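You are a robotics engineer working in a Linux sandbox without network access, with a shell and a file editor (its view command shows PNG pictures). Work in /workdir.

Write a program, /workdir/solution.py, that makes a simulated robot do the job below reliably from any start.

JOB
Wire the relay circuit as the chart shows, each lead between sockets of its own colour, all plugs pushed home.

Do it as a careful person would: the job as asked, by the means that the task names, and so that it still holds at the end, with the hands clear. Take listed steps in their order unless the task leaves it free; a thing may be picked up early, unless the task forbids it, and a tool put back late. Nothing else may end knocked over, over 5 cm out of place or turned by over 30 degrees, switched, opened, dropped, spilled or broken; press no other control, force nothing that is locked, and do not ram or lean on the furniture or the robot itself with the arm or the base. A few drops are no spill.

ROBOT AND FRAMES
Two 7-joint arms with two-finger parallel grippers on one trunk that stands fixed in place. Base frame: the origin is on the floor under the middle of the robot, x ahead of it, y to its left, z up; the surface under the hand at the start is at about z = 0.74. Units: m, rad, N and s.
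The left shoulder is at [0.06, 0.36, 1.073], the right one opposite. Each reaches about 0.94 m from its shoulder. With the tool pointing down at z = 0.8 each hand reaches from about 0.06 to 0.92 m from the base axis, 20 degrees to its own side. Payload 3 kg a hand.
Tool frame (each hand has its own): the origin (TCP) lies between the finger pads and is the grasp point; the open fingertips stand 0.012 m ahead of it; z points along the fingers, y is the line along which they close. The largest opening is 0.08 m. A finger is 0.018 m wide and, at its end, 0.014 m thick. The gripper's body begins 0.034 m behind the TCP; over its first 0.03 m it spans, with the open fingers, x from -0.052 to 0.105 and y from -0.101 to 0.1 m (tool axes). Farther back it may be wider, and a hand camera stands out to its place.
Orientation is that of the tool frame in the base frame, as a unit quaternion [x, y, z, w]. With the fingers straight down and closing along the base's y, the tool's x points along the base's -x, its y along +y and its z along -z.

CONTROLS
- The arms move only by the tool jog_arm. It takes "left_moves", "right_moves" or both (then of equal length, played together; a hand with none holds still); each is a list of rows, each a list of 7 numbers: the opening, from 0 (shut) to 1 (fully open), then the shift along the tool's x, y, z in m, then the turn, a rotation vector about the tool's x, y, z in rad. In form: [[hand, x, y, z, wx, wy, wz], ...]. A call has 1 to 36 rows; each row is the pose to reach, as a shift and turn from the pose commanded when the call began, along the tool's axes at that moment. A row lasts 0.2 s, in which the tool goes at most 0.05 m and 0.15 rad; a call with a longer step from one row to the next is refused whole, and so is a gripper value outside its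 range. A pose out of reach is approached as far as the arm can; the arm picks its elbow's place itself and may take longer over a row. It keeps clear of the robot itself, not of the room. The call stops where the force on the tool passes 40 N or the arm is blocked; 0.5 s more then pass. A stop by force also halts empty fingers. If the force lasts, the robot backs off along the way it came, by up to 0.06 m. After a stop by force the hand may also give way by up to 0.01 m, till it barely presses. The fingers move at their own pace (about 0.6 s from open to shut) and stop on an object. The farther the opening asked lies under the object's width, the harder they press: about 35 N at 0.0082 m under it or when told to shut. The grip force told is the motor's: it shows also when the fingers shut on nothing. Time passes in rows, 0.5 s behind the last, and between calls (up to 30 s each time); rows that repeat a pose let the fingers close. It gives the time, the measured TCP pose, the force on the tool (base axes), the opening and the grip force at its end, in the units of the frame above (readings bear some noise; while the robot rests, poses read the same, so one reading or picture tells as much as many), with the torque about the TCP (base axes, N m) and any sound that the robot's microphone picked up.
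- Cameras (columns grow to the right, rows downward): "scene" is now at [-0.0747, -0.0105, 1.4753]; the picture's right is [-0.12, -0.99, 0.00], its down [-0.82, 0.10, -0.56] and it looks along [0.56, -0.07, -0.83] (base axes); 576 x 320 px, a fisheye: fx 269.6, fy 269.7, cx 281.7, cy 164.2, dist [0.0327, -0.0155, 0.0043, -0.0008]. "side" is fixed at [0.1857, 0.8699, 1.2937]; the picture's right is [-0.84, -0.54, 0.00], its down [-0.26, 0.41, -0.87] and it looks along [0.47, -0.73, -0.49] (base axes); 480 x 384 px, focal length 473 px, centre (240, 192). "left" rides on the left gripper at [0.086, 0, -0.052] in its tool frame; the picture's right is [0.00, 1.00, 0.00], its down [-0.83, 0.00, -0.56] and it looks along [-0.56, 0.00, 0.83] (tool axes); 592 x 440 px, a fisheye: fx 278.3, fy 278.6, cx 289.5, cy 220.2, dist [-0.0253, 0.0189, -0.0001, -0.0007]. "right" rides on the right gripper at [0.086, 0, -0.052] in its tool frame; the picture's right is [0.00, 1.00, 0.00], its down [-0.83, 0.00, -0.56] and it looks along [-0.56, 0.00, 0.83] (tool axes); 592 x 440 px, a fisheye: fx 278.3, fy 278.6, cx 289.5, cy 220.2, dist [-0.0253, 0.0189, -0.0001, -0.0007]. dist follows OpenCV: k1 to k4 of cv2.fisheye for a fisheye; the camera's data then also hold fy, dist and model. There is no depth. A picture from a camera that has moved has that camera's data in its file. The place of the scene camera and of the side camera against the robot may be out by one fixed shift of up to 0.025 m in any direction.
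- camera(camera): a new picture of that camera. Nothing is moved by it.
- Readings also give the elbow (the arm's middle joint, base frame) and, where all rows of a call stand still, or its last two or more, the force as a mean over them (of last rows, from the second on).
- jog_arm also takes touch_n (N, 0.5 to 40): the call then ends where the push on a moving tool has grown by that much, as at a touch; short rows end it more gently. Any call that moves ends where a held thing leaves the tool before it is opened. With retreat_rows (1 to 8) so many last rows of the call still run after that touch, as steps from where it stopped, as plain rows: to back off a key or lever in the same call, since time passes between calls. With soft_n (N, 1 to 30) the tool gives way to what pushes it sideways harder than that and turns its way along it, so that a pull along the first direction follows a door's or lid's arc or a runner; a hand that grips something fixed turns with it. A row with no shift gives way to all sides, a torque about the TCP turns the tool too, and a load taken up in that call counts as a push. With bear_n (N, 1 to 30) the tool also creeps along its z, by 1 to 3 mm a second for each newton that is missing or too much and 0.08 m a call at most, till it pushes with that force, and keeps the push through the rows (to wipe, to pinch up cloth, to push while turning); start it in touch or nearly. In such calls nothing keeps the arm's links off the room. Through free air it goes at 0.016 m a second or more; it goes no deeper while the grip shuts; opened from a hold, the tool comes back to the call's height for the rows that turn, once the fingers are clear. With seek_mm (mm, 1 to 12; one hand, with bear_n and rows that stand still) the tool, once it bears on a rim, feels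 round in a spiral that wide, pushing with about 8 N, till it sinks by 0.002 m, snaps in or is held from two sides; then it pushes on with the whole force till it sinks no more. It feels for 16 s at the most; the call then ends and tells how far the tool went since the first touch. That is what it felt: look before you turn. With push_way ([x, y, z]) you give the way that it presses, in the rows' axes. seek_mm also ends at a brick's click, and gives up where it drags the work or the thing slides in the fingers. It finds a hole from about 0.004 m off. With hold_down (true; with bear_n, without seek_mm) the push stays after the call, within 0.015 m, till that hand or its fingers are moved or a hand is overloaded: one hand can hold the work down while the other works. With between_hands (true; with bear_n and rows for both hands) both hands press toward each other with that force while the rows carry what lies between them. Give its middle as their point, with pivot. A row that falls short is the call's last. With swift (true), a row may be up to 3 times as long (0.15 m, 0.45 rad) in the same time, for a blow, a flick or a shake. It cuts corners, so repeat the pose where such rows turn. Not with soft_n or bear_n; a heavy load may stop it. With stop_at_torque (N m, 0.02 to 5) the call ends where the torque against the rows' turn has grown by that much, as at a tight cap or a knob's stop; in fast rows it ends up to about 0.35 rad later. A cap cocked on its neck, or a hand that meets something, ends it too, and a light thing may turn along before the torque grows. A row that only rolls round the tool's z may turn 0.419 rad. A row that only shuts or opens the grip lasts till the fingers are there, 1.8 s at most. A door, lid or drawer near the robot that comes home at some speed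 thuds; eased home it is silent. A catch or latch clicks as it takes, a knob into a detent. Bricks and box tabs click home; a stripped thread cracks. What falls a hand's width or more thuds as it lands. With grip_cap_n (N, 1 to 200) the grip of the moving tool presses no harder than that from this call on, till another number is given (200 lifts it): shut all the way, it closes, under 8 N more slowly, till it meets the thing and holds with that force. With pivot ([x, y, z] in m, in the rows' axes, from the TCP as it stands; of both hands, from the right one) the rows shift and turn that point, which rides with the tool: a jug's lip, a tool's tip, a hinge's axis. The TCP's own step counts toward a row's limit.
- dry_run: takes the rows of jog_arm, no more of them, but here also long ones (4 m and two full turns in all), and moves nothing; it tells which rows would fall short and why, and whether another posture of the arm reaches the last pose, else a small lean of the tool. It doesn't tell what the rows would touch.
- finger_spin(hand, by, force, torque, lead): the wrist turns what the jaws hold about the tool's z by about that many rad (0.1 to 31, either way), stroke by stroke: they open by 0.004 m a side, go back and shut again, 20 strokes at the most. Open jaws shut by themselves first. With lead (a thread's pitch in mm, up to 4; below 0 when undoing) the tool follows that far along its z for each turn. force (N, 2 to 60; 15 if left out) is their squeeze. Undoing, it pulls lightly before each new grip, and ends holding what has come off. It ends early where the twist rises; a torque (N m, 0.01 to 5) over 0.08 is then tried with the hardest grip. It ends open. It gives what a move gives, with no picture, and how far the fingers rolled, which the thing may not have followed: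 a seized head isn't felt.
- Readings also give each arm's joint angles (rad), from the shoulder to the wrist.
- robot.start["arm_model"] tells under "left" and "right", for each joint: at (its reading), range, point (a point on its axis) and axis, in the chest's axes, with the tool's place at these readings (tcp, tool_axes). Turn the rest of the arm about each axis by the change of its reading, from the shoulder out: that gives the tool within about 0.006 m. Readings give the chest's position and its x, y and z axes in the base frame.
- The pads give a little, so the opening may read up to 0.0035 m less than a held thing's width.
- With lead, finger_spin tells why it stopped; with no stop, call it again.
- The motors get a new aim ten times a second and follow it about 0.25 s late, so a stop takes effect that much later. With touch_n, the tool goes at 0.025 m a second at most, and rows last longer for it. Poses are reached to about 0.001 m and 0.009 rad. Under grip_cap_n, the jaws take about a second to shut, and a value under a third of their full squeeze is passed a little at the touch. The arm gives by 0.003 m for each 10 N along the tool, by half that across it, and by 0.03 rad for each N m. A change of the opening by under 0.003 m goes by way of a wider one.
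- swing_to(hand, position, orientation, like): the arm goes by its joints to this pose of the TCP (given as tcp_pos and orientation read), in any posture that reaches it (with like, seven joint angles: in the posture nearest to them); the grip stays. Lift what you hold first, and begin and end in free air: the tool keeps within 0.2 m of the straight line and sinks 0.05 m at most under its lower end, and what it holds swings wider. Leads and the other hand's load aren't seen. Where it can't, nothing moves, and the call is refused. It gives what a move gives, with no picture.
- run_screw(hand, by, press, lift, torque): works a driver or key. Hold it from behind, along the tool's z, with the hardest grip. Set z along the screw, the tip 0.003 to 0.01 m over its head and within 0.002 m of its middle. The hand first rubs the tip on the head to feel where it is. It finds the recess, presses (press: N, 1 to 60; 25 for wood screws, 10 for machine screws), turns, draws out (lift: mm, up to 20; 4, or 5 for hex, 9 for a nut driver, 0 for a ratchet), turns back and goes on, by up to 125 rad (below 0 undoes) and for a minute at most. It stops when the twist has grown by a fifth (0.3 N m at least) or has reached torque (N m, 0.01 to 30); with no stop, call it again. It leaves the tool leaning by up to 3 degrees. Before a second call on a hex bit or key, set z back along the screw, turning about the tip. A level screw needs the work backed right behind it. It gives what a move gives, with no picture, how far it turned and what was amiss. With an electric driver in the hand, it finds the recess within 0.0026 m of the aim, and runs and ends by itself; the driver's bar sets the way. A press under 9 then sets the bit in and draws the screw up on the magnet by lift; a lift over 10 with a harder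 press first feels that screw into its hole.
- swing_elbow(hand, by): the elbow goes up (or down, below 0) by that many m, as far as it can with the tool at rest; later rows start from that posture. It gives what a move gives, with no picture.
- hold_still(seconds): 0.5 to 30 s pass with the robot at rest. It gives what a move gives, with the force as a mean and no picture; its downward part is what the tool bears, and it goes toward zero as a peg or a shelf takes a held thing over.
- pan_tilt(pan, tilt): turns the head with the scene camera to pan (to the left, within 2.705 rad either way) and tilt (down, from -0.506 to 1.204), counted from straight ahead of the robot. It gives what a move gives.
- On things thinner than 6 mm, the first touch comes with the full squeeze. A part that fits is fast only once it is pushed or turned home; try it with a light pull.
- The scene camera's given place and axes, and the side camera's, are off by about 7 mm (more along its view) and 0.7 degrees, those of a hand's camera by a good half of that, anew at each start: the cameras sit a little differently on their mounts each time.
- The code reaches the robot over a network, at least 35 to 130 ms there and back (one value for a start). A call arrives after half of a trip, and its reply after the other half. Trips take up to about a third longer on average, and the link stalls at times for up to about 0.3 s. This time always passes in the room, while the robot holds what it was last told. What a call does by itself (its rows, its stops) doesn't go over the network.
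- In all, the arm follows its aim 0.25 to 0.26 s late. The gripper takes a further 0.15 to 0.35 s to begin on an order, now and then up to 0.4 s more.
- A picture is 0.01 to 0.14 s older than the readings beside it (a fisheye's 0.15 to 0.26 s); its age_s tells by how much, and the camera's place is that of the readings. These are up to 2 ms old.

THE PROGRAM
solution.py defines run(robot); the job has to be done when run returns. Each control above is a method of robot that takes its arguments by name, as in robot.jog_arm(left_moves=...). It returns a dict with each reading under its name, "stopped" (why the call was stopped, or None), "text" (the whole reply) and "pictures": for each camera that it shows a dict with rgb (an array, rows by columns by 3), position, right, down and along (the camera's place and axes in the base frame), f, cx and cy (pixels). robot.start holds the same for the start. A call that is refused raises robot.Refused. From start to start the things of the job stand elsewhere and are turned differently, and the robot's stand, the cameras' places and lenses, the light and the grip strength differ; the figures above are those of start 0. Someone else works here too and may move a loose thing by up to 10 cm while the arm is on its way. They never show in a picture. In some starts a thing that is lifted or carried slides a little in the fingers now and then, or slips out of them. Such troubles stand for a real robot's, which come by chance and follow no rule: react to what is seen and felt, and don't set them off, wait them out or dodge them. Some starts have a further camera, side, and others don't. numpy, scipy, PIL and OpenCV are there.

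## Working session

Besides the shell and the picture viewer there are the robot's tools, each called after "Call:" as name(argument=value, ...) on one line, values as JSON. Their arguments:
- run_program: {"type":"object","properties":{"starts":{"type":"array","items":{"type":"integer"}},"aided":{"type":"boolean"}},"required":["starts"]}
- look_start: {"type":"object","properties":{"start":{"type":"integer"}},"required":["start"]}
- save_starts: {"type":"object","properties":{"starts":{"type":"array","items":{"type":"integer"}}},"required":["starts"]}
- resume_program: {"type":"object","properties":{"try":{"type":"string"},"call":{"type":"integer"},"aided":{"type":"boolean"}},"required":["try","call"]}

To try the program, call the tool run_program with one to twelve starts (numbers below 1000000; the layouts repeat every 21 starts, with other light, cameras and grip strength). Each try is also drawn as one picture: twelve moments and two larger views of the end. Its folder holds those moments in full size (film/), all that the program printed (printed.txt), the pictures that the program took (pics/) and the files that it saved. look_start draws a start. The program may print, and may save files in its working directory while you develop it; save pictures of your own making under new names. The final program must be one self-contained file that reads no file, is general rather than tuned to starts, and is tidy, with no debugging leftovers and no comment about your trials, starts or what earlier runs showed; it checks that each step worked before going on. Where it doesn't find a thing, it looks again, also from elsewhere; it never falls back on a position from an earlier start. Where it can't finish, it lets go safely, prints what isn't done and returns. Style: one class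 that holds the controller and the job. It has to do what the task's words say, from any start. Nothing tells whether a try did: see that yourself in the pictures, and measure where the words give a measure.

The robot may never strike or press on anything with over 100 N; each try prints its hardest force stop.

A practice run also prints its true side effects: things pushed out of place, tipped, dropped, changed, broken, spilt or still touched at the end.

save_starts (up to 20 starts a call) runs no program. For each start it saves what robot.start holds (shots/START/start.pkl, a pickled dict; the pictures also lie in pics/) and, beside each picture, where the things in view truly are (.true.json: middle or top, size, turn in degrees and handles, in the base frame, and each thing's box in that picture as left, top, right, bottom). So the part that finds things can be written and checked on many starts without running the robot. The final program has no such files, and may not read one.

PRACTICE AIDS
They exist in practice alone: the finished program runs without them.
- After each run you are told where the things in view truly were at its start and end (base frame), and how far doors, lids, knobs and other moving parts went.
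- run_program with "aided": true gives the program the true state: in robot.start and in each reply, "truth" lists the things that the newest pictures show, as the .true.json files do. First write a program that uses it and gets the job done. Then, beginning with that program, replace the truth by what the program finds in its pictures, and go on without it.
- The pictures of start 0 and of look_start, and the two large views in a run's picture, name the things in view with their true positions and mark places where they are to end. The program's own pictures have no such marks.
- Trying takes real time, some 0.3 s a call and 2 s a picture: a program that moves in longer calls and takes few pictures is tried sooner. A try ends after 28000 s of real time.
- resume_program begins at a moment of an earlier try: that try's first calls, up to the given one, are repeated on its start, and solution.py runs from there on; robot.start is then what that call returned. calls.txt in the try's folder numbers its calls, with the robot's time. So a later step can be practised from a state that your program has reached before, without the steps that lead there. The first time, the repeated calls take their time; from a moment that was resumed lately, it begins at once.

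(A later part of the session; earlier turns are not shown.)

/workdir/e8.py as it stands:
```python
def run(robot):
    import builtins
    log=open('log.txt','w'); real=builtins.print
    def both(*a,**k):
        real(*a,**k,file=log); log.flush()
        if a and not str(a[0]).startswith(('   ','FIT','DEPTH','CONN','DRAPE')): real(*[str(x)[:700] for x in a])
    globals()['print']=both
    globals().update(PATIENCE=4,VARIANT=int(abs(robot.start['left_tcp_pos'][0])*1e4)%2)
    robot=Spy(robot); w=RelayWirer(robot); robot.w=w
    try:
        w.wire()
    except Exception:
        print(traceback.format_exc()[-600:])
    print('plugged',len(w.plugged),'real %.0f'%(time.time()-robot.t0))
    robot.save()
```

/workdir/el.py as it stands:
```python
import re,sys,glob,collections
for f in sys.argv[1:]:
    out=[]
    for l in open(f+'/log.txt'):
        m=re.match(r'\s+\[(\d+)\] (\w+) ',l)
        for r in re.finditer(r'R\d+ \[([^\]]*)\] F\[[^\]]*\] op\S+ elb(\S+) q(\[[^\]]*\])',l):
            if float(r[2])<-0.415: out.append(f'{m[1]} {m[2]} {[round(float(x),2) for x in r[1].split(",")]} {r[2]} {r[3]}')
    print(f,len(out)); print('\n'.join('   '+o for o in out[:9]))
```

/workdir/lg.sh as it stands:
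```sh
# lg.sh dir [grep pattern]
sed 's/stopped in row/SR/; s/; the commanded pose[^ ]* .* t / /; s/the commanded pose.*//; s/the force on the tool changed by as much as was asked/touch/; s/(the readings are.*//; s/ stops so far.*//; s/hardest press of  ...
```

View /workdir/v/a.png

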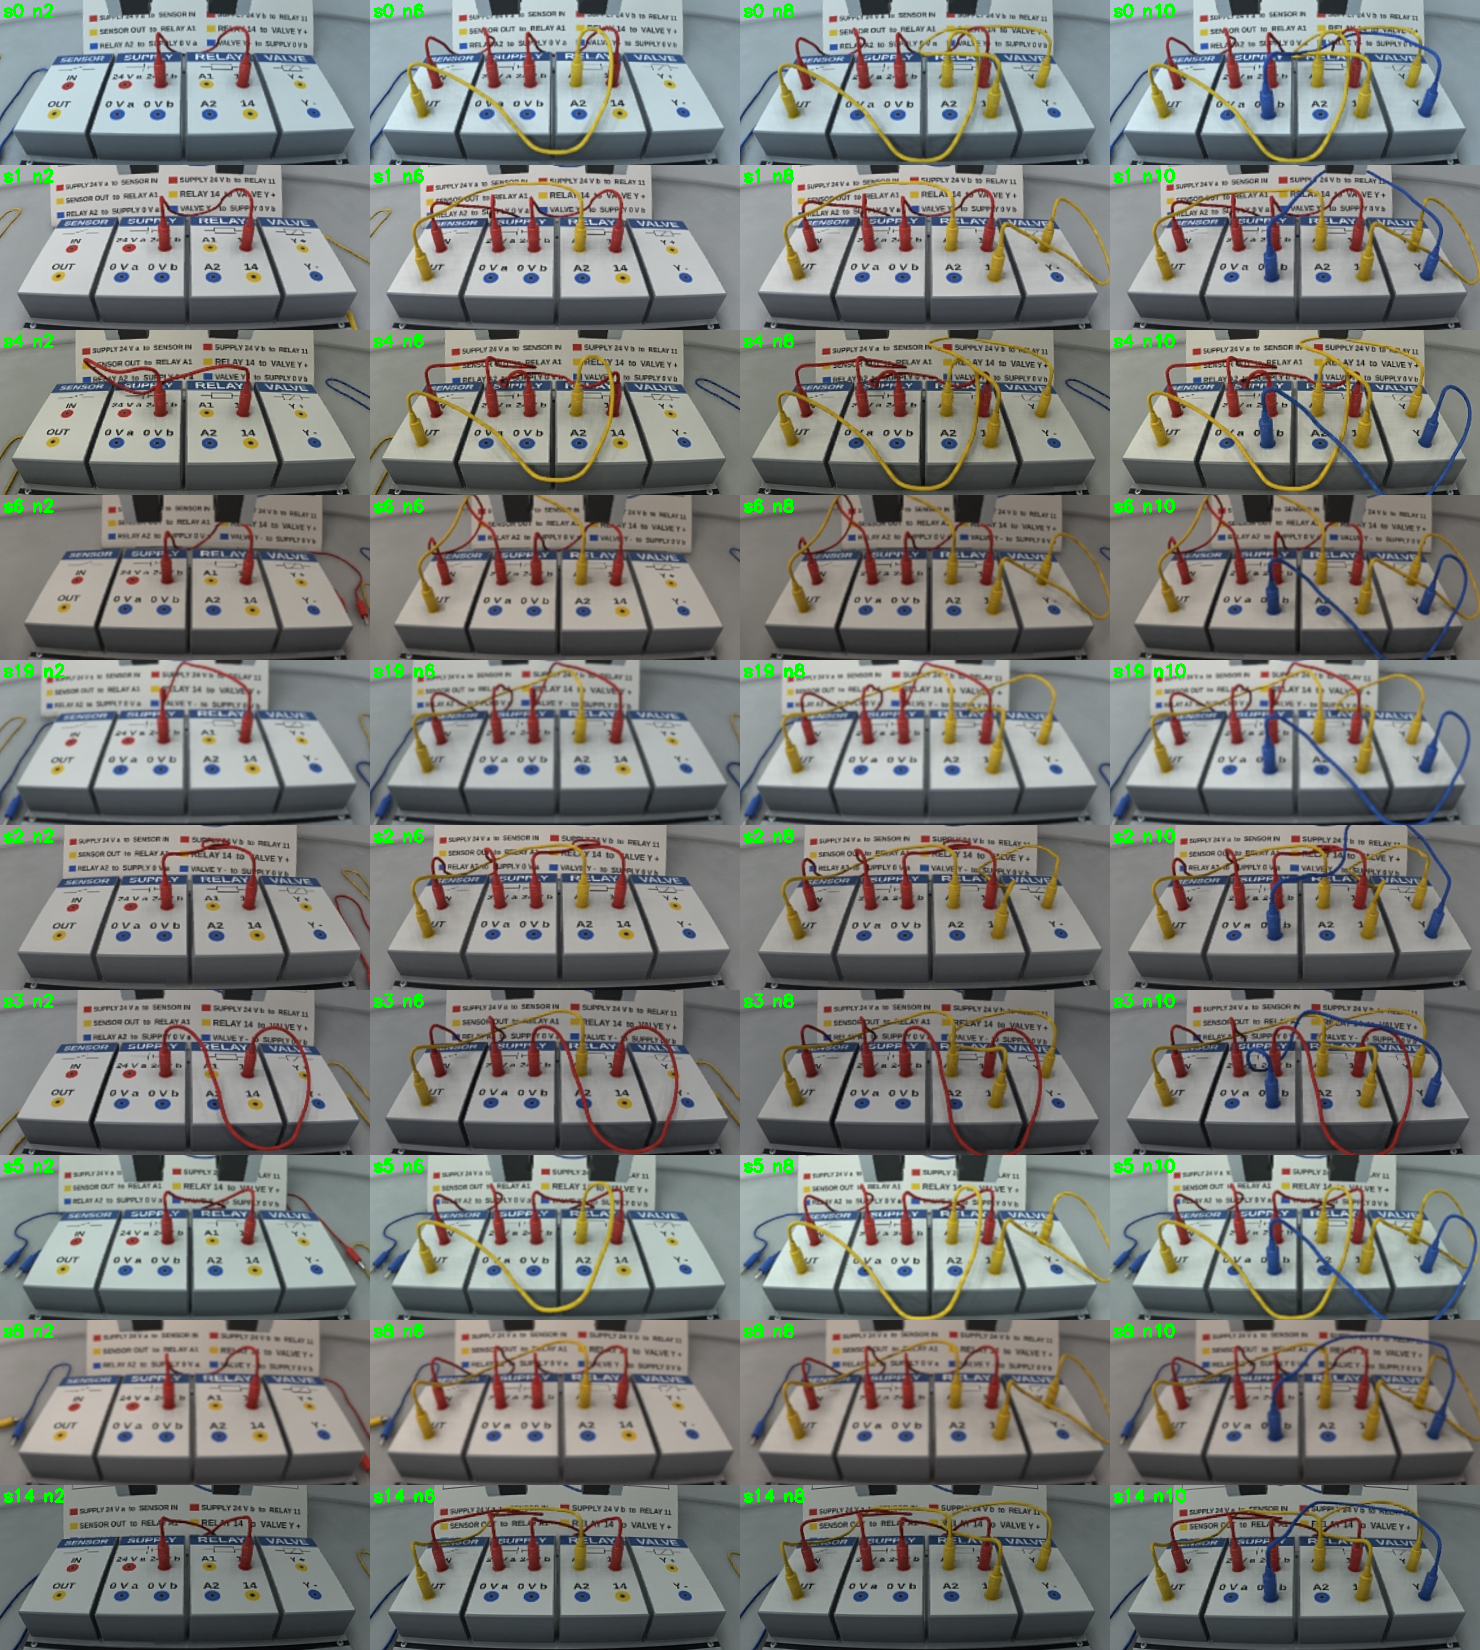

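```bash
cd /workdir && for f in runs/013_start*; do sh lg.sh $f . 150 | grep -E "DEPTH|sweep.*SR|CONN|sits bad" | grep -B0 -A3 "DEPTH.*None" | sed "s/^/${f#*013_} /" | cut -c1-120; done; echo; for f in runs/013_start*; do sh lg.sh $f . 170 | grep -B1 -A2 "\] tuck" | grep -v "shot\|FIT" | sed "s/^/${f#*013_}/; s/F\[[^]]*\]//; s/ t=[0-9.]*//"| cut -c1-120; done | head -40; python3 el.py runs/013_start* | grep -v "^$" | cut -c1-100
```

```text
start1 DEPTH [ 0.0002 -0.0004  0.0026] None
start1 DEPTH [-0.0015 -0.0006  0.0033] None
start1 DEPTH [-0.     -0.0004 -0.0008] snap
start1 DEPTH [-0.0008 -0.0005 -0.0007] snap
start1 CONNECTED ('RELAY A2', 'SUPPLY 0V a')
start14 DEPTH [0.0016 0.001  0.0037] None
start14 DEPTH [0.     0.0004 0.0008] snap
start14 DEPTH [-0.0015  0.0001 -0.0003] snap
start14 CONNECTED ('VALVE Y+', 'RELAY 14')
start5 DEPTH [-0.0022 -0.0005  0.0037] None
start5 DEPTH [-0.0004 -0.0006  0.0002] snap
start5 DEPTH [-0.0007  0.0002 -0.0003] snap
start5 CONNECTED ('VALVE Y-', 'SUPPLY 0V b')
start5 --
start5 DEPTH [-0.001  -0.0004  0.0055] None
start5 RELAY A2 to SUPPLY 0V a: the plug sits badly in the fingers
start5 DEPTH [-0.0007 -0.0003 -0.0009] snap
start5 CONNECTED ('RELAY A2', 'SUPPLY 0V a')

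start14   [477] tuck R0 [0.8703, -0.3876, 0.9706]  op11.8 elb-0.38 q[-0.1, 0.7, 0.1, 0.1, 0.0]   right hand out of reach
start14   [478] drape R11 [0.8647, -0.078, 0.9473]  op11.8 elb-0.19 q[0.7, 1.0, -0.5, 0.1, 0.2]  
start14--
start14   [576] tuck R0 [0.8618, -0.374, 0.9601]  op11.8 elb-0.37 q[-0.1, 0.7, 0.0, -0.0, -0.0]   right hand out of reac
start14   [577] drape R14 [0.8653, 0.0175, 0.9541]  op11.8 elb-0.17 q[0.8, 1.1, -0.6, 0.0, 0.4]  
start2   [459] tuck R0 [0.7697, -0.3895, 0.9709]  op11.8 elb-0.38 q[-0.2, 0.5, 0.2, 0.3, -0.2]   right hand out of reach
start2   [460] drape R11 [0.7633, -0.078, 0.9523]  op11.8 elb-0.14 q[1.1, 0.8, -0.7, 0.6, 0.0]  
start3   [377] tuck R0 [0.8196, -0.3894, 0.97]  op12.0 elb-0.38 q[-0.1, 0.6, 0.1, 0.2, -0.1]   right hand out of reach, 
start3   [378] drape R11 [0.817, -0.0786, 0.9494]  op12.0 elb-0.17 q[0.9, 0.9, -0.6, 0.3, 0.1]  
start4   [557] plug_in R14 [0.5372, -0.1713, 0.9213]  op12.1 elb-0.46 q[-1.1, 0.5, 1.4, -2.1, 0.6]  
start4   [558] tuck R0 [0.5369, -0.1714, 0.9209]  op12.1 elb-0.46 q[-1.1, 0.5, 1.4, -2.1, 0.6]   right hand out of reach
start4   [559] look_from L20 [0.6173, 0.0033, 1.0119]  op21.6 elb0.3 q[0.2, 0.4, 0.3, 0.7, 1.1]  
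start4--
start4   [570] plug_in R2 [0.5784, -0.1718, 0.8625]  op21.0 elb-0.52 q[-0.9, 0.9, 1.2, -2.2, 0.9]  
start4   [571] tuck R0 [0.5785, -0.1709, 0.8627]  op21.0 elb-0.45 q[-0.8, 0.6, 1.1, -2.2, 0.7]   right hand out of reach
start4   [572] plug_in R7 [0.5456, -0.1716, 1.0078]  op21.0 elb-0.47 q[-1.5, 0.4, 1.9, -1.7, 0.6]  
start4   [573] swing R0 [0.4347, -0.1705, 1.0035]  op21.0 elb-0.34 q[0.1, -0.2, 0.3, 0.2, 1.1]  
runs/013_start0 0
runs/013_start1 0
runs/013_start14 0
runs/013_start19 0
runs/013_start2 0
runs/013_start3 0
runs/013_start4 12
   557 plug_in [0.54, -0.17, 0.92] -0.46 [-1.1, 0.5, 1.4, -2.1, 0.6]
   558 tuck [0.54, -0.17, 0.92] -0.46 [-1.1, 0.5, 1.4, -2.1, 0.6]
   563 plug_in [0.61, -0.17, 0.86] -0.49 [-0.8, 0.8, 1.1, -2.2, 0.7]
   564 push_home [0.61, -0.17, 0.84] -0.49 [-0.8, 0.8, 1.1, -2.2, 0.8]
   565 settle [0.61, -0.17, 0.84] -0.49 [-0.8, 0.8, 1.1, -2.2, 0.8]
   566 settle [0.61, -0.17, 0.84] -0.49 [-0.8, 0.8, 1.1, -2.2, 0.8]
   567 settle [0.61, -0.17, 0.84] -0.49 [-0.8, 0.8, 1.1, -2.2, 0.8]
   568 push_home [0.61, -0.17, 0.83] -0.49 [-0.8, 0.9, 1.1, -2.3, 0.8]
   569 grip [0.61, -0.17, 0.83] -0.49 [-0.8, 0.9, 1.1, -2.3, 0.8]
runs/013_start5 0
runs/013_start6 0
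runs/013_start8 0
```

```bash
cd /workdir && python3 - <<'E'
import re,glob,numpy as np
rows=[]
for f in sorted(glob.glob('runs/01[13]_start*/log.txt')):
    prev=None
    for l in open(f):
        m=re.match(r'\s+\[(\d+)\] (\w+) .*?R(\d+) \[([^\]]*)\] F\[[^\]]*\] op\S+ elb(\S+) q(\[[^\]]*\])',l)
        if not m: continue
        p=[float(x) for x in m[4].split(',')]
        if m[2]=='plug_in' and prev and prev[0]=='pick' and abs(p[2]-0.92)<0.01 and p[1]<-0.085:
            rows.append((p[1],p[0],float(m[5]),m[6],prev[1][:2],prev[2],prev[3]))
        prev=(m[2],p,float(m[5]),m[6])
for r in sorted(rows): print('%.2f %.2f elb %.2f %s <- %s %.2f %s'%(r[0],r[1],r[2],r[3].replace(' ',''),np.round(r[4],2),r[5],r[6].replace(' ','')))
import pickle
r=pickle.load(open('shots/0/start.pkl','rb')); 
for j in r['arm_model']['right']['joints'] if 'joints' in r['arm_model']['right'] else []: print(j['range'],end=' ')
E
```

```text
-0.22 0.53 elb -0.06 [2.0,1.1,-1.4,2.2,0.5] <- [ 0.39 -0.08] -0.28 [0.3,0.5,0.2,0.5,1.1]
-0.22 0.54 elb -0.06 [2.0,1.1,-1.4,2.2,0.5] <- [ 0.4  -0.08] -0.30 [0.1,0.5,0.4,0.4,1.1]
-0.22 0.54 elb -0.08 [2.0,1.0,-1.4,2.2,0.4] <- [ 0.39 -0.08] -0.29 [0.2,0.5,0.3,0.4,1.1]
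-0.22 0.54 elb -0.08 [2.0,1.0,-1.4,2.2,0.4] <- [ 0.39 -0.08] -0.33 [-0.0,0.5,0.5,0.3,1.1]
-0.22 0.54 elb -0.07 [2.0,1.1,-1.4,2.2,0.5] <- [ 0.39 -0.08] -0.28 [0.3,0.5,0.2,0.4,1.2]
-0.22 0.54 elb -0.06 [2.0,1.1,-1.4,2.2,0.5] <- [ 0.39 -0.08] -0.29 [0.3,0.4,0.2,0.5,1.1]
-0.17 0.54 elb -0.09 [2.0,0.9,-1.3,2.2,0.2] <- [ 0.37 -0.03] -0.25 [0.4,0.5,0.3,0.3,1.2]
-0.17 0.54 elb -0.07 [2.0,1.1,-1.4,2.1,0.4] <- [ 0.39 -0.03] -0.31 [0.0,0.5,0.5,0.5,0.9]
-0.17 0.54 elb -0.06 [2.1,1.2,-1.4,2.1,0.4] <- [ 0.39 -0.03] -0.30 [0.1,0.6,0.5,0.3,1.1]
-0.17 0.54 elb -0.07 [2.1,1.1,-1.4,2.1,0.4] <- [ 0.39 -0.04] -0.29 [0.2,0.5,0.4,0.6,1.0]
-0.17 0.54 elb -0.46 [-1.1,0.5,1.4,-2.1,0.6] <- [ 0.39 -0.03] -0.30 [0.1,0.6,0.5,0.2,1.1]
-0.17 0.59 elb -0.08 [1.8,0.9,-1.2,2.1,0.2] <- [ 0.44 -0.04] -0.29 [0.1,0.6,0.4,0.3,1.2]
-0.17 0.54 elb -0.07 [2.0,1.0,-1.3,2.1,0.3] <- [ 0.38 -0.03] -0.25 [0.3,0.7,0.4,0.0,1.4]
-0.17 0.54 elb -0.06 [2.1,1.1,-1.3,2.1,0.4] <- [ 0.38 -0.02] -0.27 [0.2,0.6,0.4,0.3,1.2]
-0.17 0.59 elb -0.06 [1.9,1.1,-1.3,2.1,0.4] <- [ 0.43 -0.04] -0.26 [0.4,0.5,0.1,0.7,1.1]
-0.17 0.54 elb -0.08 [2.0,1.0,-1.3,2.1,0.3] <- [ 0.39 -0.04] -0.29 [0.2,0.5,0.3,0.7,1.0]
-0.15 0.54 elb -0.07 [2.0,1.0,-1.3,2.0,0.3] <- [ 0.45 -0.23] -0.34 [0.1,0.5,0.1,0.3,1.2]
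-0.15 0.54 elb -0.07 [2.0,1.1,-1.3,2.0,0.3] <- [ 0.39 -0.01] -0.29 [0.2,0.5,0.4,0.7,0.9]
-0.15 0.54 elb -0.07 [2.0,1.1,-1.3,2.0,0.3] <- [ 0.43 -0.22] -0.33 [0.1,0.4,0.1,0.3,1.2]
-0.15 0.54 elb -0.08 [2.0,1.0,-1.3,2.1,0.3] <- [ 0.39 -0.01] -0.28 [0.2,0.6,0.5,0.3,1.1]
-0.15 0.54 elb -0.08 [2.0,1.0,-1.3,2.1,0.3] <- [ 0.39 -0.01] -0.34 [-0.1,0.7,0.7,0.3,0.9]
-0.14 0.53 elb -0.08 [2.0,1.0,-1.3,2.1,0.3] <- [ 0.44 -0.23] -0.33 [0.1,0.5,0.1,0.3,1.2]
-0.12 0.58 elb -0.15 [1.6,0.6,-1.1,-0.1,-0.3] <- [0.44 0.02] -0.28 [0.2,0.6,0.4,0.5,1.0]
-0.12 0.53 elb -0.43 [-0.9,0.5,1.4,-2.0,0.7] <- [ 0.33 -0.12] -0.34 [-0.2,0.3,0.6,0.9,0.8]
-0.12 0.53 elb -0.15 [1.8,0.6,-1.2,-0.0,-0.3] <- [0.39 0.01] -0.28 [0.2,0.6,0.5,0.6,0.9]
-0.12 0.58 elb -0.15 [1.6,0.6,-1.1,-0.1,-0.3] <- [0.44 0.01] -0.27 [0.3,0.6,0.3,0.6,1.0]
-0.12 0.54 elb -0.15 [1.8,0.6,-1.2,-0.1,-0.3] <- [0.4  0.03] -0.30 [-0.0,0.6,0.8,1.7,0.2]
-0.12 0.59 elb -0.15 [1.6,0.6,-1.1,0.0,-0.3] <- [0.44 0.02] -0.26 [0.3,0.7,0.3,0.4,1.2]
-0.12 0.58 elb -0.10 [1.6,0.9,-1.4,-1.1,-0.5] <- [0.45 0.02] -0.23 [0.5,0.7,0.1,0.4,1.4]
-0.12 0.54 elb -0.15 [1.8,0.6,-1.2,-0.0,-0.3] <- [0.39 0.02] -0.25 [0.3,0.6,0.3,0.4,1.1]
-0.12 0.54 elb -0.15 [1.8,0.6,-1.2,-0.1,-0.3] <- [0.38 0.02] -0.29 [0.1,0.6,0.5,0.5,0.9]
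-0.12 0.63 elb -0.16 [1.4,0.6,-1.0,-0.3,-0.3] <- [0.49 0.02] -0.29 [0.2,0.7,0.4,0.5,1.1]
-0.11 0.54 elb -0.15 [1.8,0.6,-1.2,0.1,-0.3] <- [0.39 0.03] -0.23 [0.5,0.6,0.2,0.4,1.2]
-0.11 0.54 elb -0.14 [1.8,0.6,-1.2,-0.1,-0.3] <- [0.38 0.03] -0.21 [0.6,0.6,0.2,0.5,1.2]
-0.11 0.54 elb -0.15 [1.8,0.6,-1.2,-0.1,-0.3] <- [0.38 0.04] -0.24 [0.4,0.7,0.4,0.3,1.2]
-0.10 0.54 elb -0.15 [1.8,0.6,-1.2,-0.0,-0.3] <- [0.38 0.02] -0.23 [0.3,0.8,0.6,-0.2,1.5]
-0.10 0.54 elb -0.14 [1.8,0.6,-1.2,-0.1,-0.3] <- [0.4  0.05] -0.23 [0.6,0.4,0.2,2.0,0.4]
-0.10 0.54 elb -0.14 [1.8,0.6,-1.3,-0.2,-0.3] <- [0.4  0.03] -0.32 [-0.1,0.6,0.8,0.8,0.5]
-0.10 0.54 elb -0.14 [1.8,0.6,-1.2,-0.1,-0.3] <- [0.39 0.03] -0.22 [0.5,0.6,0.2,0.5,1.2]
-0.10 0.59 elb -0.14 [1.6,0.6,-1.1,-0.1,-0.3] <- [0.44 0.03] -0.31 [0.0,0.6,0.6,0.6,0.7]
-0.10 0.53 elb -0.14 [1.8,0.6,-1.2,-0.0,-0.3] <- [ 0.45 -0.18] -0.34 [-0.0,0.5,0.3,0.3,1.2]
-0.10 0.54 elb -0.14 [1.8,0.6,-1.2,0.0,-0.3] <- [ 0.45 -0.18] -0.34 [0.0,0.5,0.3,0.3,1.2]
-0.10 0.54 elb -0.15 [1.8,0.6,-1.2,-0.1,-0.3] <- [0.39 0.04] -0.23 [0.3,0.8,0.5,0.1,1.3]
-0.10 0.54 elb -0.15 [1.8,0.6,-1.2,0.1,-0.3] <- [0.4  0.04] -0.25 [0.3,0.7,0.5,0.2,1.3]
-0.10 0.54 elb -0.14 [1.8,0.6,-1.2,0.1,-0.3] <- [ 0.44 -0.19] -0.33 [0.1,0.5,0.2,0.2,1.2]
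-0.10 0.59 elb -0.14 [1.6,0.6,-1.1,-0.2,-0.3] <- [ 0.49 -0.14] -0.31 [0.1,0.7,0.3,0.1,1.4]
-0.10 0.53 elb -0.14 [1.8,0.6,-1.2,-0.1,-0.3] <- [0.39 0.04] -0.26 [0.2,0.8,0.5,0.1,1.3]
-0.10 0.53 elb -0.15 [1.8,0.6,-1.1,0.2,-0.3] <- [ 0.44 -0.16] -0.31 [0.2,0.5,0.3,0.0,1.3]
```

```bash
cd /workdir && ls && wc -l src/*.py e8.py && cat mk.sh && cat src/a_head.py
```

```text
__pycache__
a1.py
a2.py
a3.py
an.py
b1.py
ba.pkl
boards.pkl
ch.py
ds.pkl
ds.py
ds2.py
ds3.py
e1.py
e2.py
e3.py
e4.py
e5.py
e6.py
e7.py
e8.py
el.py
gcl.py
ge.py
geo.py
hv.py
ih.py
lg.sh
lib0.py
ls.py
mk.sh
mont.py
mv.py
off.py
old
per0.py
pics
pr.sh
rs.py
runs
sb.sh
shots
solution.py
src
start0
sv.py
t1.py
t2.py
t3.py
t4.py
t5.py
top.py
tr.py
v
x.py
  426 src/a_head.py
  283 src/b_motion.py
  484 src/c_job.py
   28 src/dev.py
   15 e8.py
 1236 total
cat src/a_head.py src/b_motion.py $(ls src/c_*.py 2>/dev/null) src/dev.py $1 > solution.py; python3 -m py_compile solution.py; date
"""Wires the relay trainer with its six banana leads.

A lead is lifted by one plug and laid out in front of the board with its pins toward the
robot. Each plug is then gripped with the hand leaning back by 45 degrees, so that it points
down when the hand leans forward by as much. Both hand cameras measure how it sits in the
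fingers before it is set on its socket and pushed home.

A hand pose is [x, y, z, yaw, tilt, roll] in the base frame: yaw turns about the vertical, a
positive tilt leans the fingertips away from the hand camera's side, and roll leans them
sideways. A plug's pose is the middle of its body's front face and the direction of its pin.
"""
import itertools
from collections import Counter, namedtuple
from contextlib import suppress

import cv2
import numpy as np
from scipy import ndimage
from scipy.optimize import least_squares
from scipy.spatial import cKDTree
from scipy.spatial.transform import Rotation

RED, YELLOW, BLUE = range(3)
COLOUR_NAMES = ("red", "yellow", "blue")
SIDE = {"left": 1, "right": -1}
OTHER = {"left": "right", "right": "left"}
UP = np.array([0.0, 0.0, 1.0])

# The board's frame has its origin on the bench under the middle of the sockets, x toward the
# chart and y toward the sensor module.
SOCKETS = {
    "SENSOR IN": (0.025, 0.141, RED),
    "SUPPLY 24V a": (0.025, 0.068, RED),
    "SUPPLY 24V b": (0.025, 0.026, RED),
    "RELAY A1": (0.025, -0.026, YELLOW),
    "RELAY 11": (0.025, -0.068, RED),
    "VALVE Y+": (0.025, -0.141, YELLOW),
    "SENSOR OUT": (-0.025, 0.141, YELLOW),
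    "SUPPLY 0V a": (-0.025, 0.068, BLUE),
    "SUPPLY 0V b": (-0.025, 0.026, BLUE),
    "RELAY A2": (-0.025, -0.026, BLUE),
    "RELAY 14": (-0.025, -0.068, YELLOW),
    "VALVE Y-": (-0.025, -0.141, BLUE),
}
# The chart's six connections, ordered so that no plug in the front row stands under the
# gripper while it works on the back row.
WIRING = (
    ("RELAY 11", "SUPPLY 24V b"),
    ("SUPPLY 24V a", "SENSOR IN"),
    ("RELAY A1", "SENSOR OUT"),
    ("VALVE Y+", "RELAY 14"),
    ("VALVE Y-", "SUPPLY 0V b"),
    ("RELAY A2", "SUPPLY 0V a"),
)
BENCH_Z = 0.74
BOARD_TOP = 0.06
RING_RADIUS = 0.008
MODULES = np.array([(-0.057, -0.189, 0.0), (0.098, 0.189, BOARD_TOP)])
BASE_PLATE = np.array([(-0.078, -0.193, 0.0), (0.118, 0.193, 0.02)])
CHART = np.array([(0.16, -0.33, 0.0), (0.40, 0.33, 0.28)])
WALL = np.array([(-1.0, -1.0, 0.0), (1.0, -0.60, 1.0)])
BENCH = np.array([(-0.42, -0.59, -1.0), (0.30, 0.62, 1.0)])
LANE = np.array([(-0.42, -0.22, -1.0), (-0.06, 0.22, 1.0)])
STANDING_PLUG = np.array([(-0.007, -0.007, 0.0), (0.007, 0.007, 0.045)])

PLUG_RADIUS, PLUG_BODY, PIN_RADIUS, PIN = 0.0065, 0.030, 0.002, 0.016
LEAD_DROP = 0.42  # how far the free plug hangs below a held one
SPAN = 0.32  # between the two plugs of a lead that is nearly taut

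# The gripper as boxes in the tool frame.
PALM = ((-0.024, -0.101, -0.10), (0.024, 0.101, -0.034))
HAND_PARTS = (
    PALM,
    ((-0.052, -0.025, -0.09), (-0.024, 0.025, -0.048)),
    ((0.076, -0.016, -0.083), (0.112, 0.016, -0.048)),
    ((-0.045, -0.045, -0.24), (0.045, 0.045, -0.11)),
)
FINGER_WIDTH, FINGER_THICKNESS, FINGERTIP = 0.018, 0.014, 0.012
CAMERA_PLACE, CAMERA_PITCH = np.array([0.086, 0.0, -0.052]), np.radians(34.3)
FULL_OPENING, PICK_OPENING, NARROW_OPENING = 0.08, 0.026, 0.021
HOVER = 0.07
SHOULDER = np.array([0.06, 0.36, 1.073])
POSTURE = (0.0, -0.1, 0.0, 2.3, 0.0, 1.1, 0.0)  # joint angles with the elbow above the shoulder
EASY_TILT = np.radians(-15)  # keeps the wrist well bent
SLANT = np.radians(45)
PATIENCE = 10  # setbacks with one connection before the job is given up

Plug = namedtuple("Plug", "colour front pin score view")
Hold = namedtuple("Hold", "back opening")  # back: from the plug's front face to the TCP
Grasp = namedtuple("Grasp", "hand pose hold plug cost")
Seat = namedtuple("Seat", "pose joints grasp")

SLANTED_HOLDS = (Hold(0.024, PICK_OPENING), Hold(0.024, NARROW_OPENING))
BODY_HOLDS = (Hold(0.015, PICK_OPENING), Hold(0.015, NARROW_OPENING), Hold(0.022, NARROW_OPENING))
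PIN_HOLD = Hold(-0.0115, 0.012)


def unit(v):
    return v / np.linalg.norm(v, axis=-1, keepdims=True)


def turn(vector):
    return Rotation.from_rotvec(vector).as_matrix()


def heading(yaw):
    return np.array([np.cos(yaw), np.sin(yaw), 0.0])


def wrapped(angle):
    return (angle + np.pi) % (2 * np.pi) - np.pi


def posed(position, yaw=0.0, tilt=0.0, roll=0.0):
    return np.r_[position, yaw, tilt, roll]


def tool_axes(pose):
    return Rotation.from_euler("ZXY", [pose[3], pose[5], np.pi - pose[4]]).as_matrix()


def approach(pose):
    """The way out of a grasp at this pose: up, leaning with the hand's roll."""
    return turn(pose[5] * heading(pose[3])) @ UP


def shifted(pose, by):
    return pose + np.r_[by, 0, 0, 0]


def aimed(target, distance, yaw, pitch):
    """The hand pose from which its camera looks at target, pitch away from straight down."""
    eye = target - distance * (np.sin(pitch) * heading(yaw) - np.cos(pitch) * UP)
    pose = posed(eye, yaw, pitch - CAMERA_PITCH)
    return shifted(pose, -tool_axes(pose) @ CAMERA_PLACE)


def box_points(box, spacing=1.0):
    ticks = [np.linspace(a, b, 2 + int((b - a) / spacing)) for a, b in zip(*box)]
    return np.array(list(itertools.product(*ticks)))


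def box_distance(points, box):
    """Signed distance from a box, negative inside."""
    out = np.maximum(box[0] - points, points - box[1])
    return np.linalg.norm(np.maximum(out, 0), axis=-1) + np.minimum(out.max(-1), 0)


def finger_box(side, opening):
    ys = sorted((side * opening / 2, side * (opening / 2 + FINGER_THICKNESS)))
    return (-FINGER_WIDTH / 2, ys[0], PALM[1][2]), (FINGER_WIDTH / 2, ys[1], FINGERTIP)


def fingertips(opening):
    """Points on the ends of both fingers, in the tool frame."""
    return np.array([(x, side * (opening / 2 + y), FINGERTIP) for side in (1, -1)
                     for x in np.linspace(-0.5, 0.5, 7) * FINGER_WIDTH
                     for y in np.linspace(0, FINGER_THICKNESS, 6)])


def resting(pose, opening):
    """The pose, moved along its approach till the fingertips rest on the bench."""
    lowest = pose[2] + (fingertips(opening) @ tool_axes(pose)[2]).min()
    return shifted(pose, (BENCH_Z - lowest) / np.cos(pose[5]) * approach(pose))


def project(view, points):
    """Pixels of points in a fisheye view."""
    q = (points - view["eye"]) @ view["axes"]
    radius = np.hypot(q[..., 0], q[..., 1]) + 1e-12
    angle = np.arctan2(radius, q[..., 2])
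    bent = angle * np.polyval(view["lens"], angle ** 2)
    return q[..., :2] * (bent / radius)[..., None] * view["focal"] + view["centre"]


def rays(view, pixels):
    """Directions of the rays through pixels of a fisheye view."""
    xy = (pixels - view["centre"]) / view["focal"]
    bent = angle = np.linalg.norm(xy, axis=-1, keepdims=True) + 1e-12
    for _ in range(6):
        angle = bent / np.polyval(view["lens"], angle ** 2)
    return np.concatenate([xy * np.sin(angle) / bent, np.cos(angle)], -1) @ view["axes"].T


def on_level(view, pixels, z):
    """Where the rays through pixels meet the level z; far away if they don't."""
    ways = rays(view, pixels)
    return view["eye"] + ways * (z - view["eye"][2]) / np.minimum(ways[..., 2:], -1e-3)


def hidden(view, points):
    """Which points lie behind one of the view's screens, each a box in a frame of its own."""
    behind = np.zeros(points.shape[:-1], bool)
    for origin, axes, (low, high) in view["screens"]:
        eye, ways = (view["eye"] - origin) @ axes, (points - view["eye"]) @ axes + 1e-12
        a, b = (low - eye) / ways, (high - eye) / ways
        enter, leave = np.minimum(a, b).max(-1), np.maximum(a, b).min(-1)
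        behind |= (enter < leave) & (enter < 1) & (leave > 0)
    return behind


def sample(image, pixels):
    return ndimage.map_coordinates(image, [pixels[..., 1], pixels[..., 0]], order=1)


def pixels_of(mask):
    return np.argwhere(mask)[:, ::-1].astype(float)


def colour_maps(rgb):
    """How red, yellow and blue each pixel is, and masks of the three colours."""
    image = rgb.astype(np.float32)
    lit = image[::4, ::4].reshape(-1, 3)
    lit = lit[(lit.min(1) > 35) & (lit.max(1) < 250)]
    image /= np.median(lit / lit.mean(1, keepdims=True), axis=0)
    r, g, b = cv2.split(cv2.GaussianBlur(image, (0, 0), 0.6))
    chroma = np.stack([r - np.maximum(g, b), np.minimum(r, g) - b, b - np.maximum(r, g)])
    strength = chroma / (np.maximum(np.maximum(r, g), b) + 12)
    limit = np.array([0.24, 0.24, 0.17])[:, None, None]
    return chroma, (strength > limit) & (chroma == chroma.max(0))


def plug_match(view, colour, fronts, pins):
    """How well each plug pose agrees with a view, from -1 to 1; hidden parts count as 0."""
    evidence = 2.0 * view["masks"][colour] - 1
    across = unit(np.cross(pins, fronts - view["eye"]))
    body = np.linspace(-0.027, -0.003, 7)
    regions = (
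        (0.36, body, (-0.004, 0.0, 0.004)),
        (-0.22, body, (-0.0095, 0.0095)),
        (-0.14, (0.007, 0.011), (-0.004, 0.0, 0.004)),
        (0.16, (-0.033, -0.037, -0.041, -0.045), (0.0,)),
        (-0.12, (-0.037, -0.041), (-0.0062, 0.0062)),
    )
    score = 0
    for weight, along, aside in regions:
        s, t = np.array(list(itertools.product(along, aside))).T[..., None]
        points = fronts[:, None] + s * pins[:, None] + t * across[:, None]
        score = score + weight * (sample(evidence, project(view, points)) * ~hidden(view, points)).mean(1)
    return score


def coloured(view, colour, points):
    """Which points are seen to have this colour."""
    return (sample(view["masks"][colour].astype(np.float32), project(view, points)) > 0.5) & ~hidden(view, points)


def is_plug(plug):
    """Tells a whole plug from one cut by the picture's edge, and from cables that cross or run together."""
    view, sight = plug.view, unit(plug.front - plug.view["eye"])
    across = unit(np.cross(plug.pin, sight))
    body = (plug.front - np.linspace(0.003, 0.027, 9)[:, None, None] * plug.pin
            + np.linspace(-0.005, 0.005, 7)[:, None] * across)
    ahead = PLUG_RADIUS * abs(plug.pin @ sight) + np.array([0.003, 0.006])
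    beside_pin = (plug.front + ahead[:, None, None, None] * np.cross(sight, across)
                  + np.outer([1, -1], np.linspace(0, 0.012, 13))[..., None] * across)
    forked = coloured(view, plug.colour, beside_pin).any(-1).all()
    in_picture = sample(view["lit"], project(view, plug.front[None] + PIN / 2 * plug.pin))[0]
    return in_picture and not forked and coloured(view, plug.colour, body).mean() > 0.94


def lying_plugs(view, colour, z, allowed):
    """The plugs of a colour that lie on the level z, at places that allowed() accepts."""
    depth = cv2.distanceTransform(view["masks"][colour].astype(np.uint8), cv2.DIST_L2, 5)
    ridge = (depth > 1.5) & (depth > ndimage.maximum_filter(depth, 3) - 0.6)
    points = on_level(view, pixels_of(ridge), z)
    radius = depth[ridge] * np.linalg.norm(points - view["eye"], axis=1) / view["focal"][0]
    points = points[(radius > 0.0038) & (radius < 0.012) & allowed(points) & ~hidden(view, points)]
    points = points[np.unique(np.round(points / 0.003), axis=0, return_index=True)[1]]
    ways = np.array([heading(yaw) for yaw in np.radians(np.arange(0, 360, 15))])
    middles, pins = np.repeat(points, len(ways), 0), np.tile(ways, (len(points), 1))
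    scores = plug_match(view, colour, middles + PLUG_BODY / 2 * pins, pins)
    nudges = np.array(list(itertools.product(np.linspace(-3, 3, 5), (-1, 0, 1), np.linspace(-8, 8, 5))))
    plugs = []
    while len(scores) and scores.max() > 0.55:
        middle, pin = middles[scores.argmax()], pins[scores.argmax()]
        aside = np.cross(UP, pin)
        turned = unit(pin + np.radians(nudges[:, 2:]) * aside)
        fronts = middle + 0.001 * nudges[:, :2] @ [pin, aside] + PLUG_BODY / 2 * turned
        fine = plug_match(view, colour, fronts, turned)
        best = np.argsort(fine)[-5:]
        plugs.append(Plug(colour, fronts[best].mean(0), unit(turned[best].mean(0)), fine.max(), view))
        scores[plug_distance(middles, plugs[-1]) < 0.010] = -1
    return [plug for plug in plugs if plug.score > 0.66 and is_plug(plug)]


def mark_pin(plug):
    """Adds a plug's colourless pin to its view's map of what a finger can't be set down on."""
    view = plug.view
    ends = project(view, plug.front + np.outer([0.003, PIN - 0.003], plug.pin))
    width = 0.007 * view["focal"][0] / np.linalg.norm(plug.front - view["eye"])
    cv2.line(view["litter"], *(tuple(end) for end in np.round(ends).astype(int).tolist()), 1.0, round(width))


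def litter_at(view, points):
    """The share of these places on the bench that leads cover."""
    return sample(view["litter"], project(view, points * (1, 1, 0) + (BENCH_Z + 0.005) * UP)).mean()


def plug_middle(plug):
    return plug.front - PLUG_BODY / 2 * plug.pin


def plug_distance(points, plug):
    """The points' distance from the axis of a plug's body and strain relief."""
    along = np.clip((points - plug.front) @ plug.pin, -0.04, 0)
    return np.linalg.norm(points - plug.front - along[..., None] * plug.pin, axis=-1)


def plug_outline(eye, front, pin):
    """Points on the outline of a plug's coloured part as seen from eye, with outward ways."""
    sight = unit(front - PLUG_BODY / 2 * pin - eye)
    across = unit(np.cross(pin, sight))
    onward = unit(np.cross(sight, across))
    bulge = np.cross(across, pin)
    points, outward = [], []
    for side in (across, -across):
        flank = [(s, PLUG_RADIUS) for s in np.linspace(0.002, 0.028, 10)]
        for s, radius in flank + [(0.033, 0.0032), (0.036, 0.0028), (0.039, 0.0024)]:
            points.append(front - s * pin + radius * side)
            outward.append(side)
        for rim, sign, offsets in ((front, 1, (0.0032, 0.004, 0.0048)),
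                                   (front - PLUG_BODY * pin, -1, (0.0048, 0.0054))):
            toward = np.sign(pin @ (rim - eye)) * -np.sign(bulge @ sight) * sign
            for t in offsets:
                points.append(rim + t * side + toward * np.sqrt(PLUG_RADIUS ** 2 - t * t) * bulge)
                outward.append(sign * onward)
    return np.array(points), np.array(outward)


def outline_edges(view, colour, front, pin, reach):
    """For each outline point: the colour edge near it, the edge's normal, and if it was found."""
    points, outward = plug_outline(view["eye"], front, pin)
    steps = np.linspace(-1, 1, 41)
    span = reach + 0.001
    lines = project(view, points[:, None] + span * steps[:, None] * outward[:, None])
    slope = -ndimage.gaussian_filter1d(sample(view["chroma"][colour], lines), 2, order=1)
    best = np.argmax(slope * np.exp(-steps ** 2), axis=1)
    rows = np.arange(len(points))
    peak = slope[rows, best]
    weights = np.clip(slope - 0.6 * peak[:, None], 0, None) * (abs(np.arange(41) - best[:, None]) < 8)
    edges = (lines * weights[..., None]).sum(1) / (weights.sum(1)[:, None] + 1e-9)
    normals = unit(lines[:, -1] - lines[:, 0])
    mask = view["masks"][colour].astype(np.float32)
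    found = ((peak > 0) & (abs(steps[best]) * span < reach)
             & (sample(mask, edges - 1.5 * normals) > 0.5) & (sample(mask, edges + 3.5 * normals) < 0.5)
             & ~hidden(view, points + 0.001 * outward) & ~hidden(view, points - 0.001 * outward))
    return edges, normals, found


def fit_plug(views, colour, front, pin, normal, leeway):
    """Fits a plug's outline to the views' colour edges.

    The plug lies near the plane with this normal. leeway says how far it may be off along its
    pin, across it, out of the plane (m), and turned in and out of the plane (rad). Returns its
    pose and the number of outline points that fit in each view.
    """
    basis = np.array([pin, np.cross(normal, pin), normal])

    def moved(x):
        x = x * leeway
        swung = unit(pin + x[3:] @ basis[1:])
        return front + x[:3] @ basis + (swung - pin) * PLUG_BODY / 2, swung

    def misses(x, edges):
        return [((project(view, plug_outline(view["eye"], *moved(x))[0]) - at) * normals).sum(1)[found]
                for view, (at, normals, found) in zip(views, edges)]

    x = np.zeros(5)
    for reach in (0.003, 0.002, 0.0015):
        edges = [outline_edges(view, colour, *moved(x), reach) for view in views]
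        x = least_squares(lambda x: np.concatenate(misses(x, edges) + [0.5 * x]), x,
                          loss="soft_l1", f_scale=0.6, max_nfev=12).x
    return *moved(x), [int((abs(miss) < 1.3).sum()) for miss in misses(x, edges)]


def ring_blobs(view, z):
    """Places and colours of the socket-sized patches on the level z."""
    blobs = []
    for colour, mask in enumerate(view["masks"]):
        labels, _ = ndimage.label(ndimage.binary_fill_holes(mask))
        for index, window in enumerate(ndimage.find_objects(labels), 1):
            pixels = pixels_of(labels[window] == index) + (window[1].start, window[0].start)
            if 8 < len(pixels) < 3000:
                patch = on_level(view, pixels, z)[:, :2]
                narrow, wide = 4 * np.sqrt(abs(np.linalg.eigvalsh(np.cov(patch.T))))
                if narrow > 0.009 and wide < 0.024:
                    blobs.append((*patch.mean(0), colour))
    return np.array(blobs).reshape(-1, 3)


def match_sockets(blobs):
    """The place and yaw of the socket pattern that fits the blobs best, and how many fit."""
    model = np.array(list(SOCKETS.values()))
    pairs = np.argwhere(model[:, None, 2] == blobs[None, :, 2])
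    best = (None, 0.0, 0.0)
    for (a, i), (b, j) in itertools.combinations(pairs, 2):
        known, seen = complex(*(model[b] - model[a])[:2]), complex(*(blobs[j] - blobs[i])[:2])
        if abs(known) < 0.08 or abs(abs(known) - abs(seen)) > 0.008:
            continue
        yaw = np.angle(seen / known)
        turned = model[:, :2] @ turn(yaw * UP)[:2, :2].T
        place = blobs[i, :2] - turned[a]
        gaps = np.linalg.norm((turned + place)[:, None] - blobs[None, :, :2], axis=2)
        gaps += model[:, None, 2] != blobs[None, :, 2]
        score = np.clip(1 - (gaps.min(1) / 0.008) ** 2, 0, 1).sum()
        if score > best[2]:
            best = (place, yaw, score)
    return best


def ring_centre(view, colour, guess):
    """The pixel of a socket ring's middle near guess, or None if the ring isn't seen whole."""
    step = 0.0004
    ticks = np.arange(-40, 41) * step
    grid = guess + np.stack([*np.meshgrid(ticks, ticks), np.zeros((81, 81))], -1)
    patch = sample(view["chroma"][colour], project(view, grid))
    level = np.percentile(patch, 93)
    labels, _ = ndimage.label(ndimage.binary_fill_holes(patch > level / 2))
    if level < 15 or not labels[40, 40]:
        return None
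    disc = grid[labels == labels[40, 40]]
    radii = 2 * np.sqrt(abs(np.linalg.eigvalsh(np.cov(disc[:, :2].T))))
    if abs(radii - RING_RADIUS).max() > 0.0009:
        return None
    return project(view, disc.mean(0))
```

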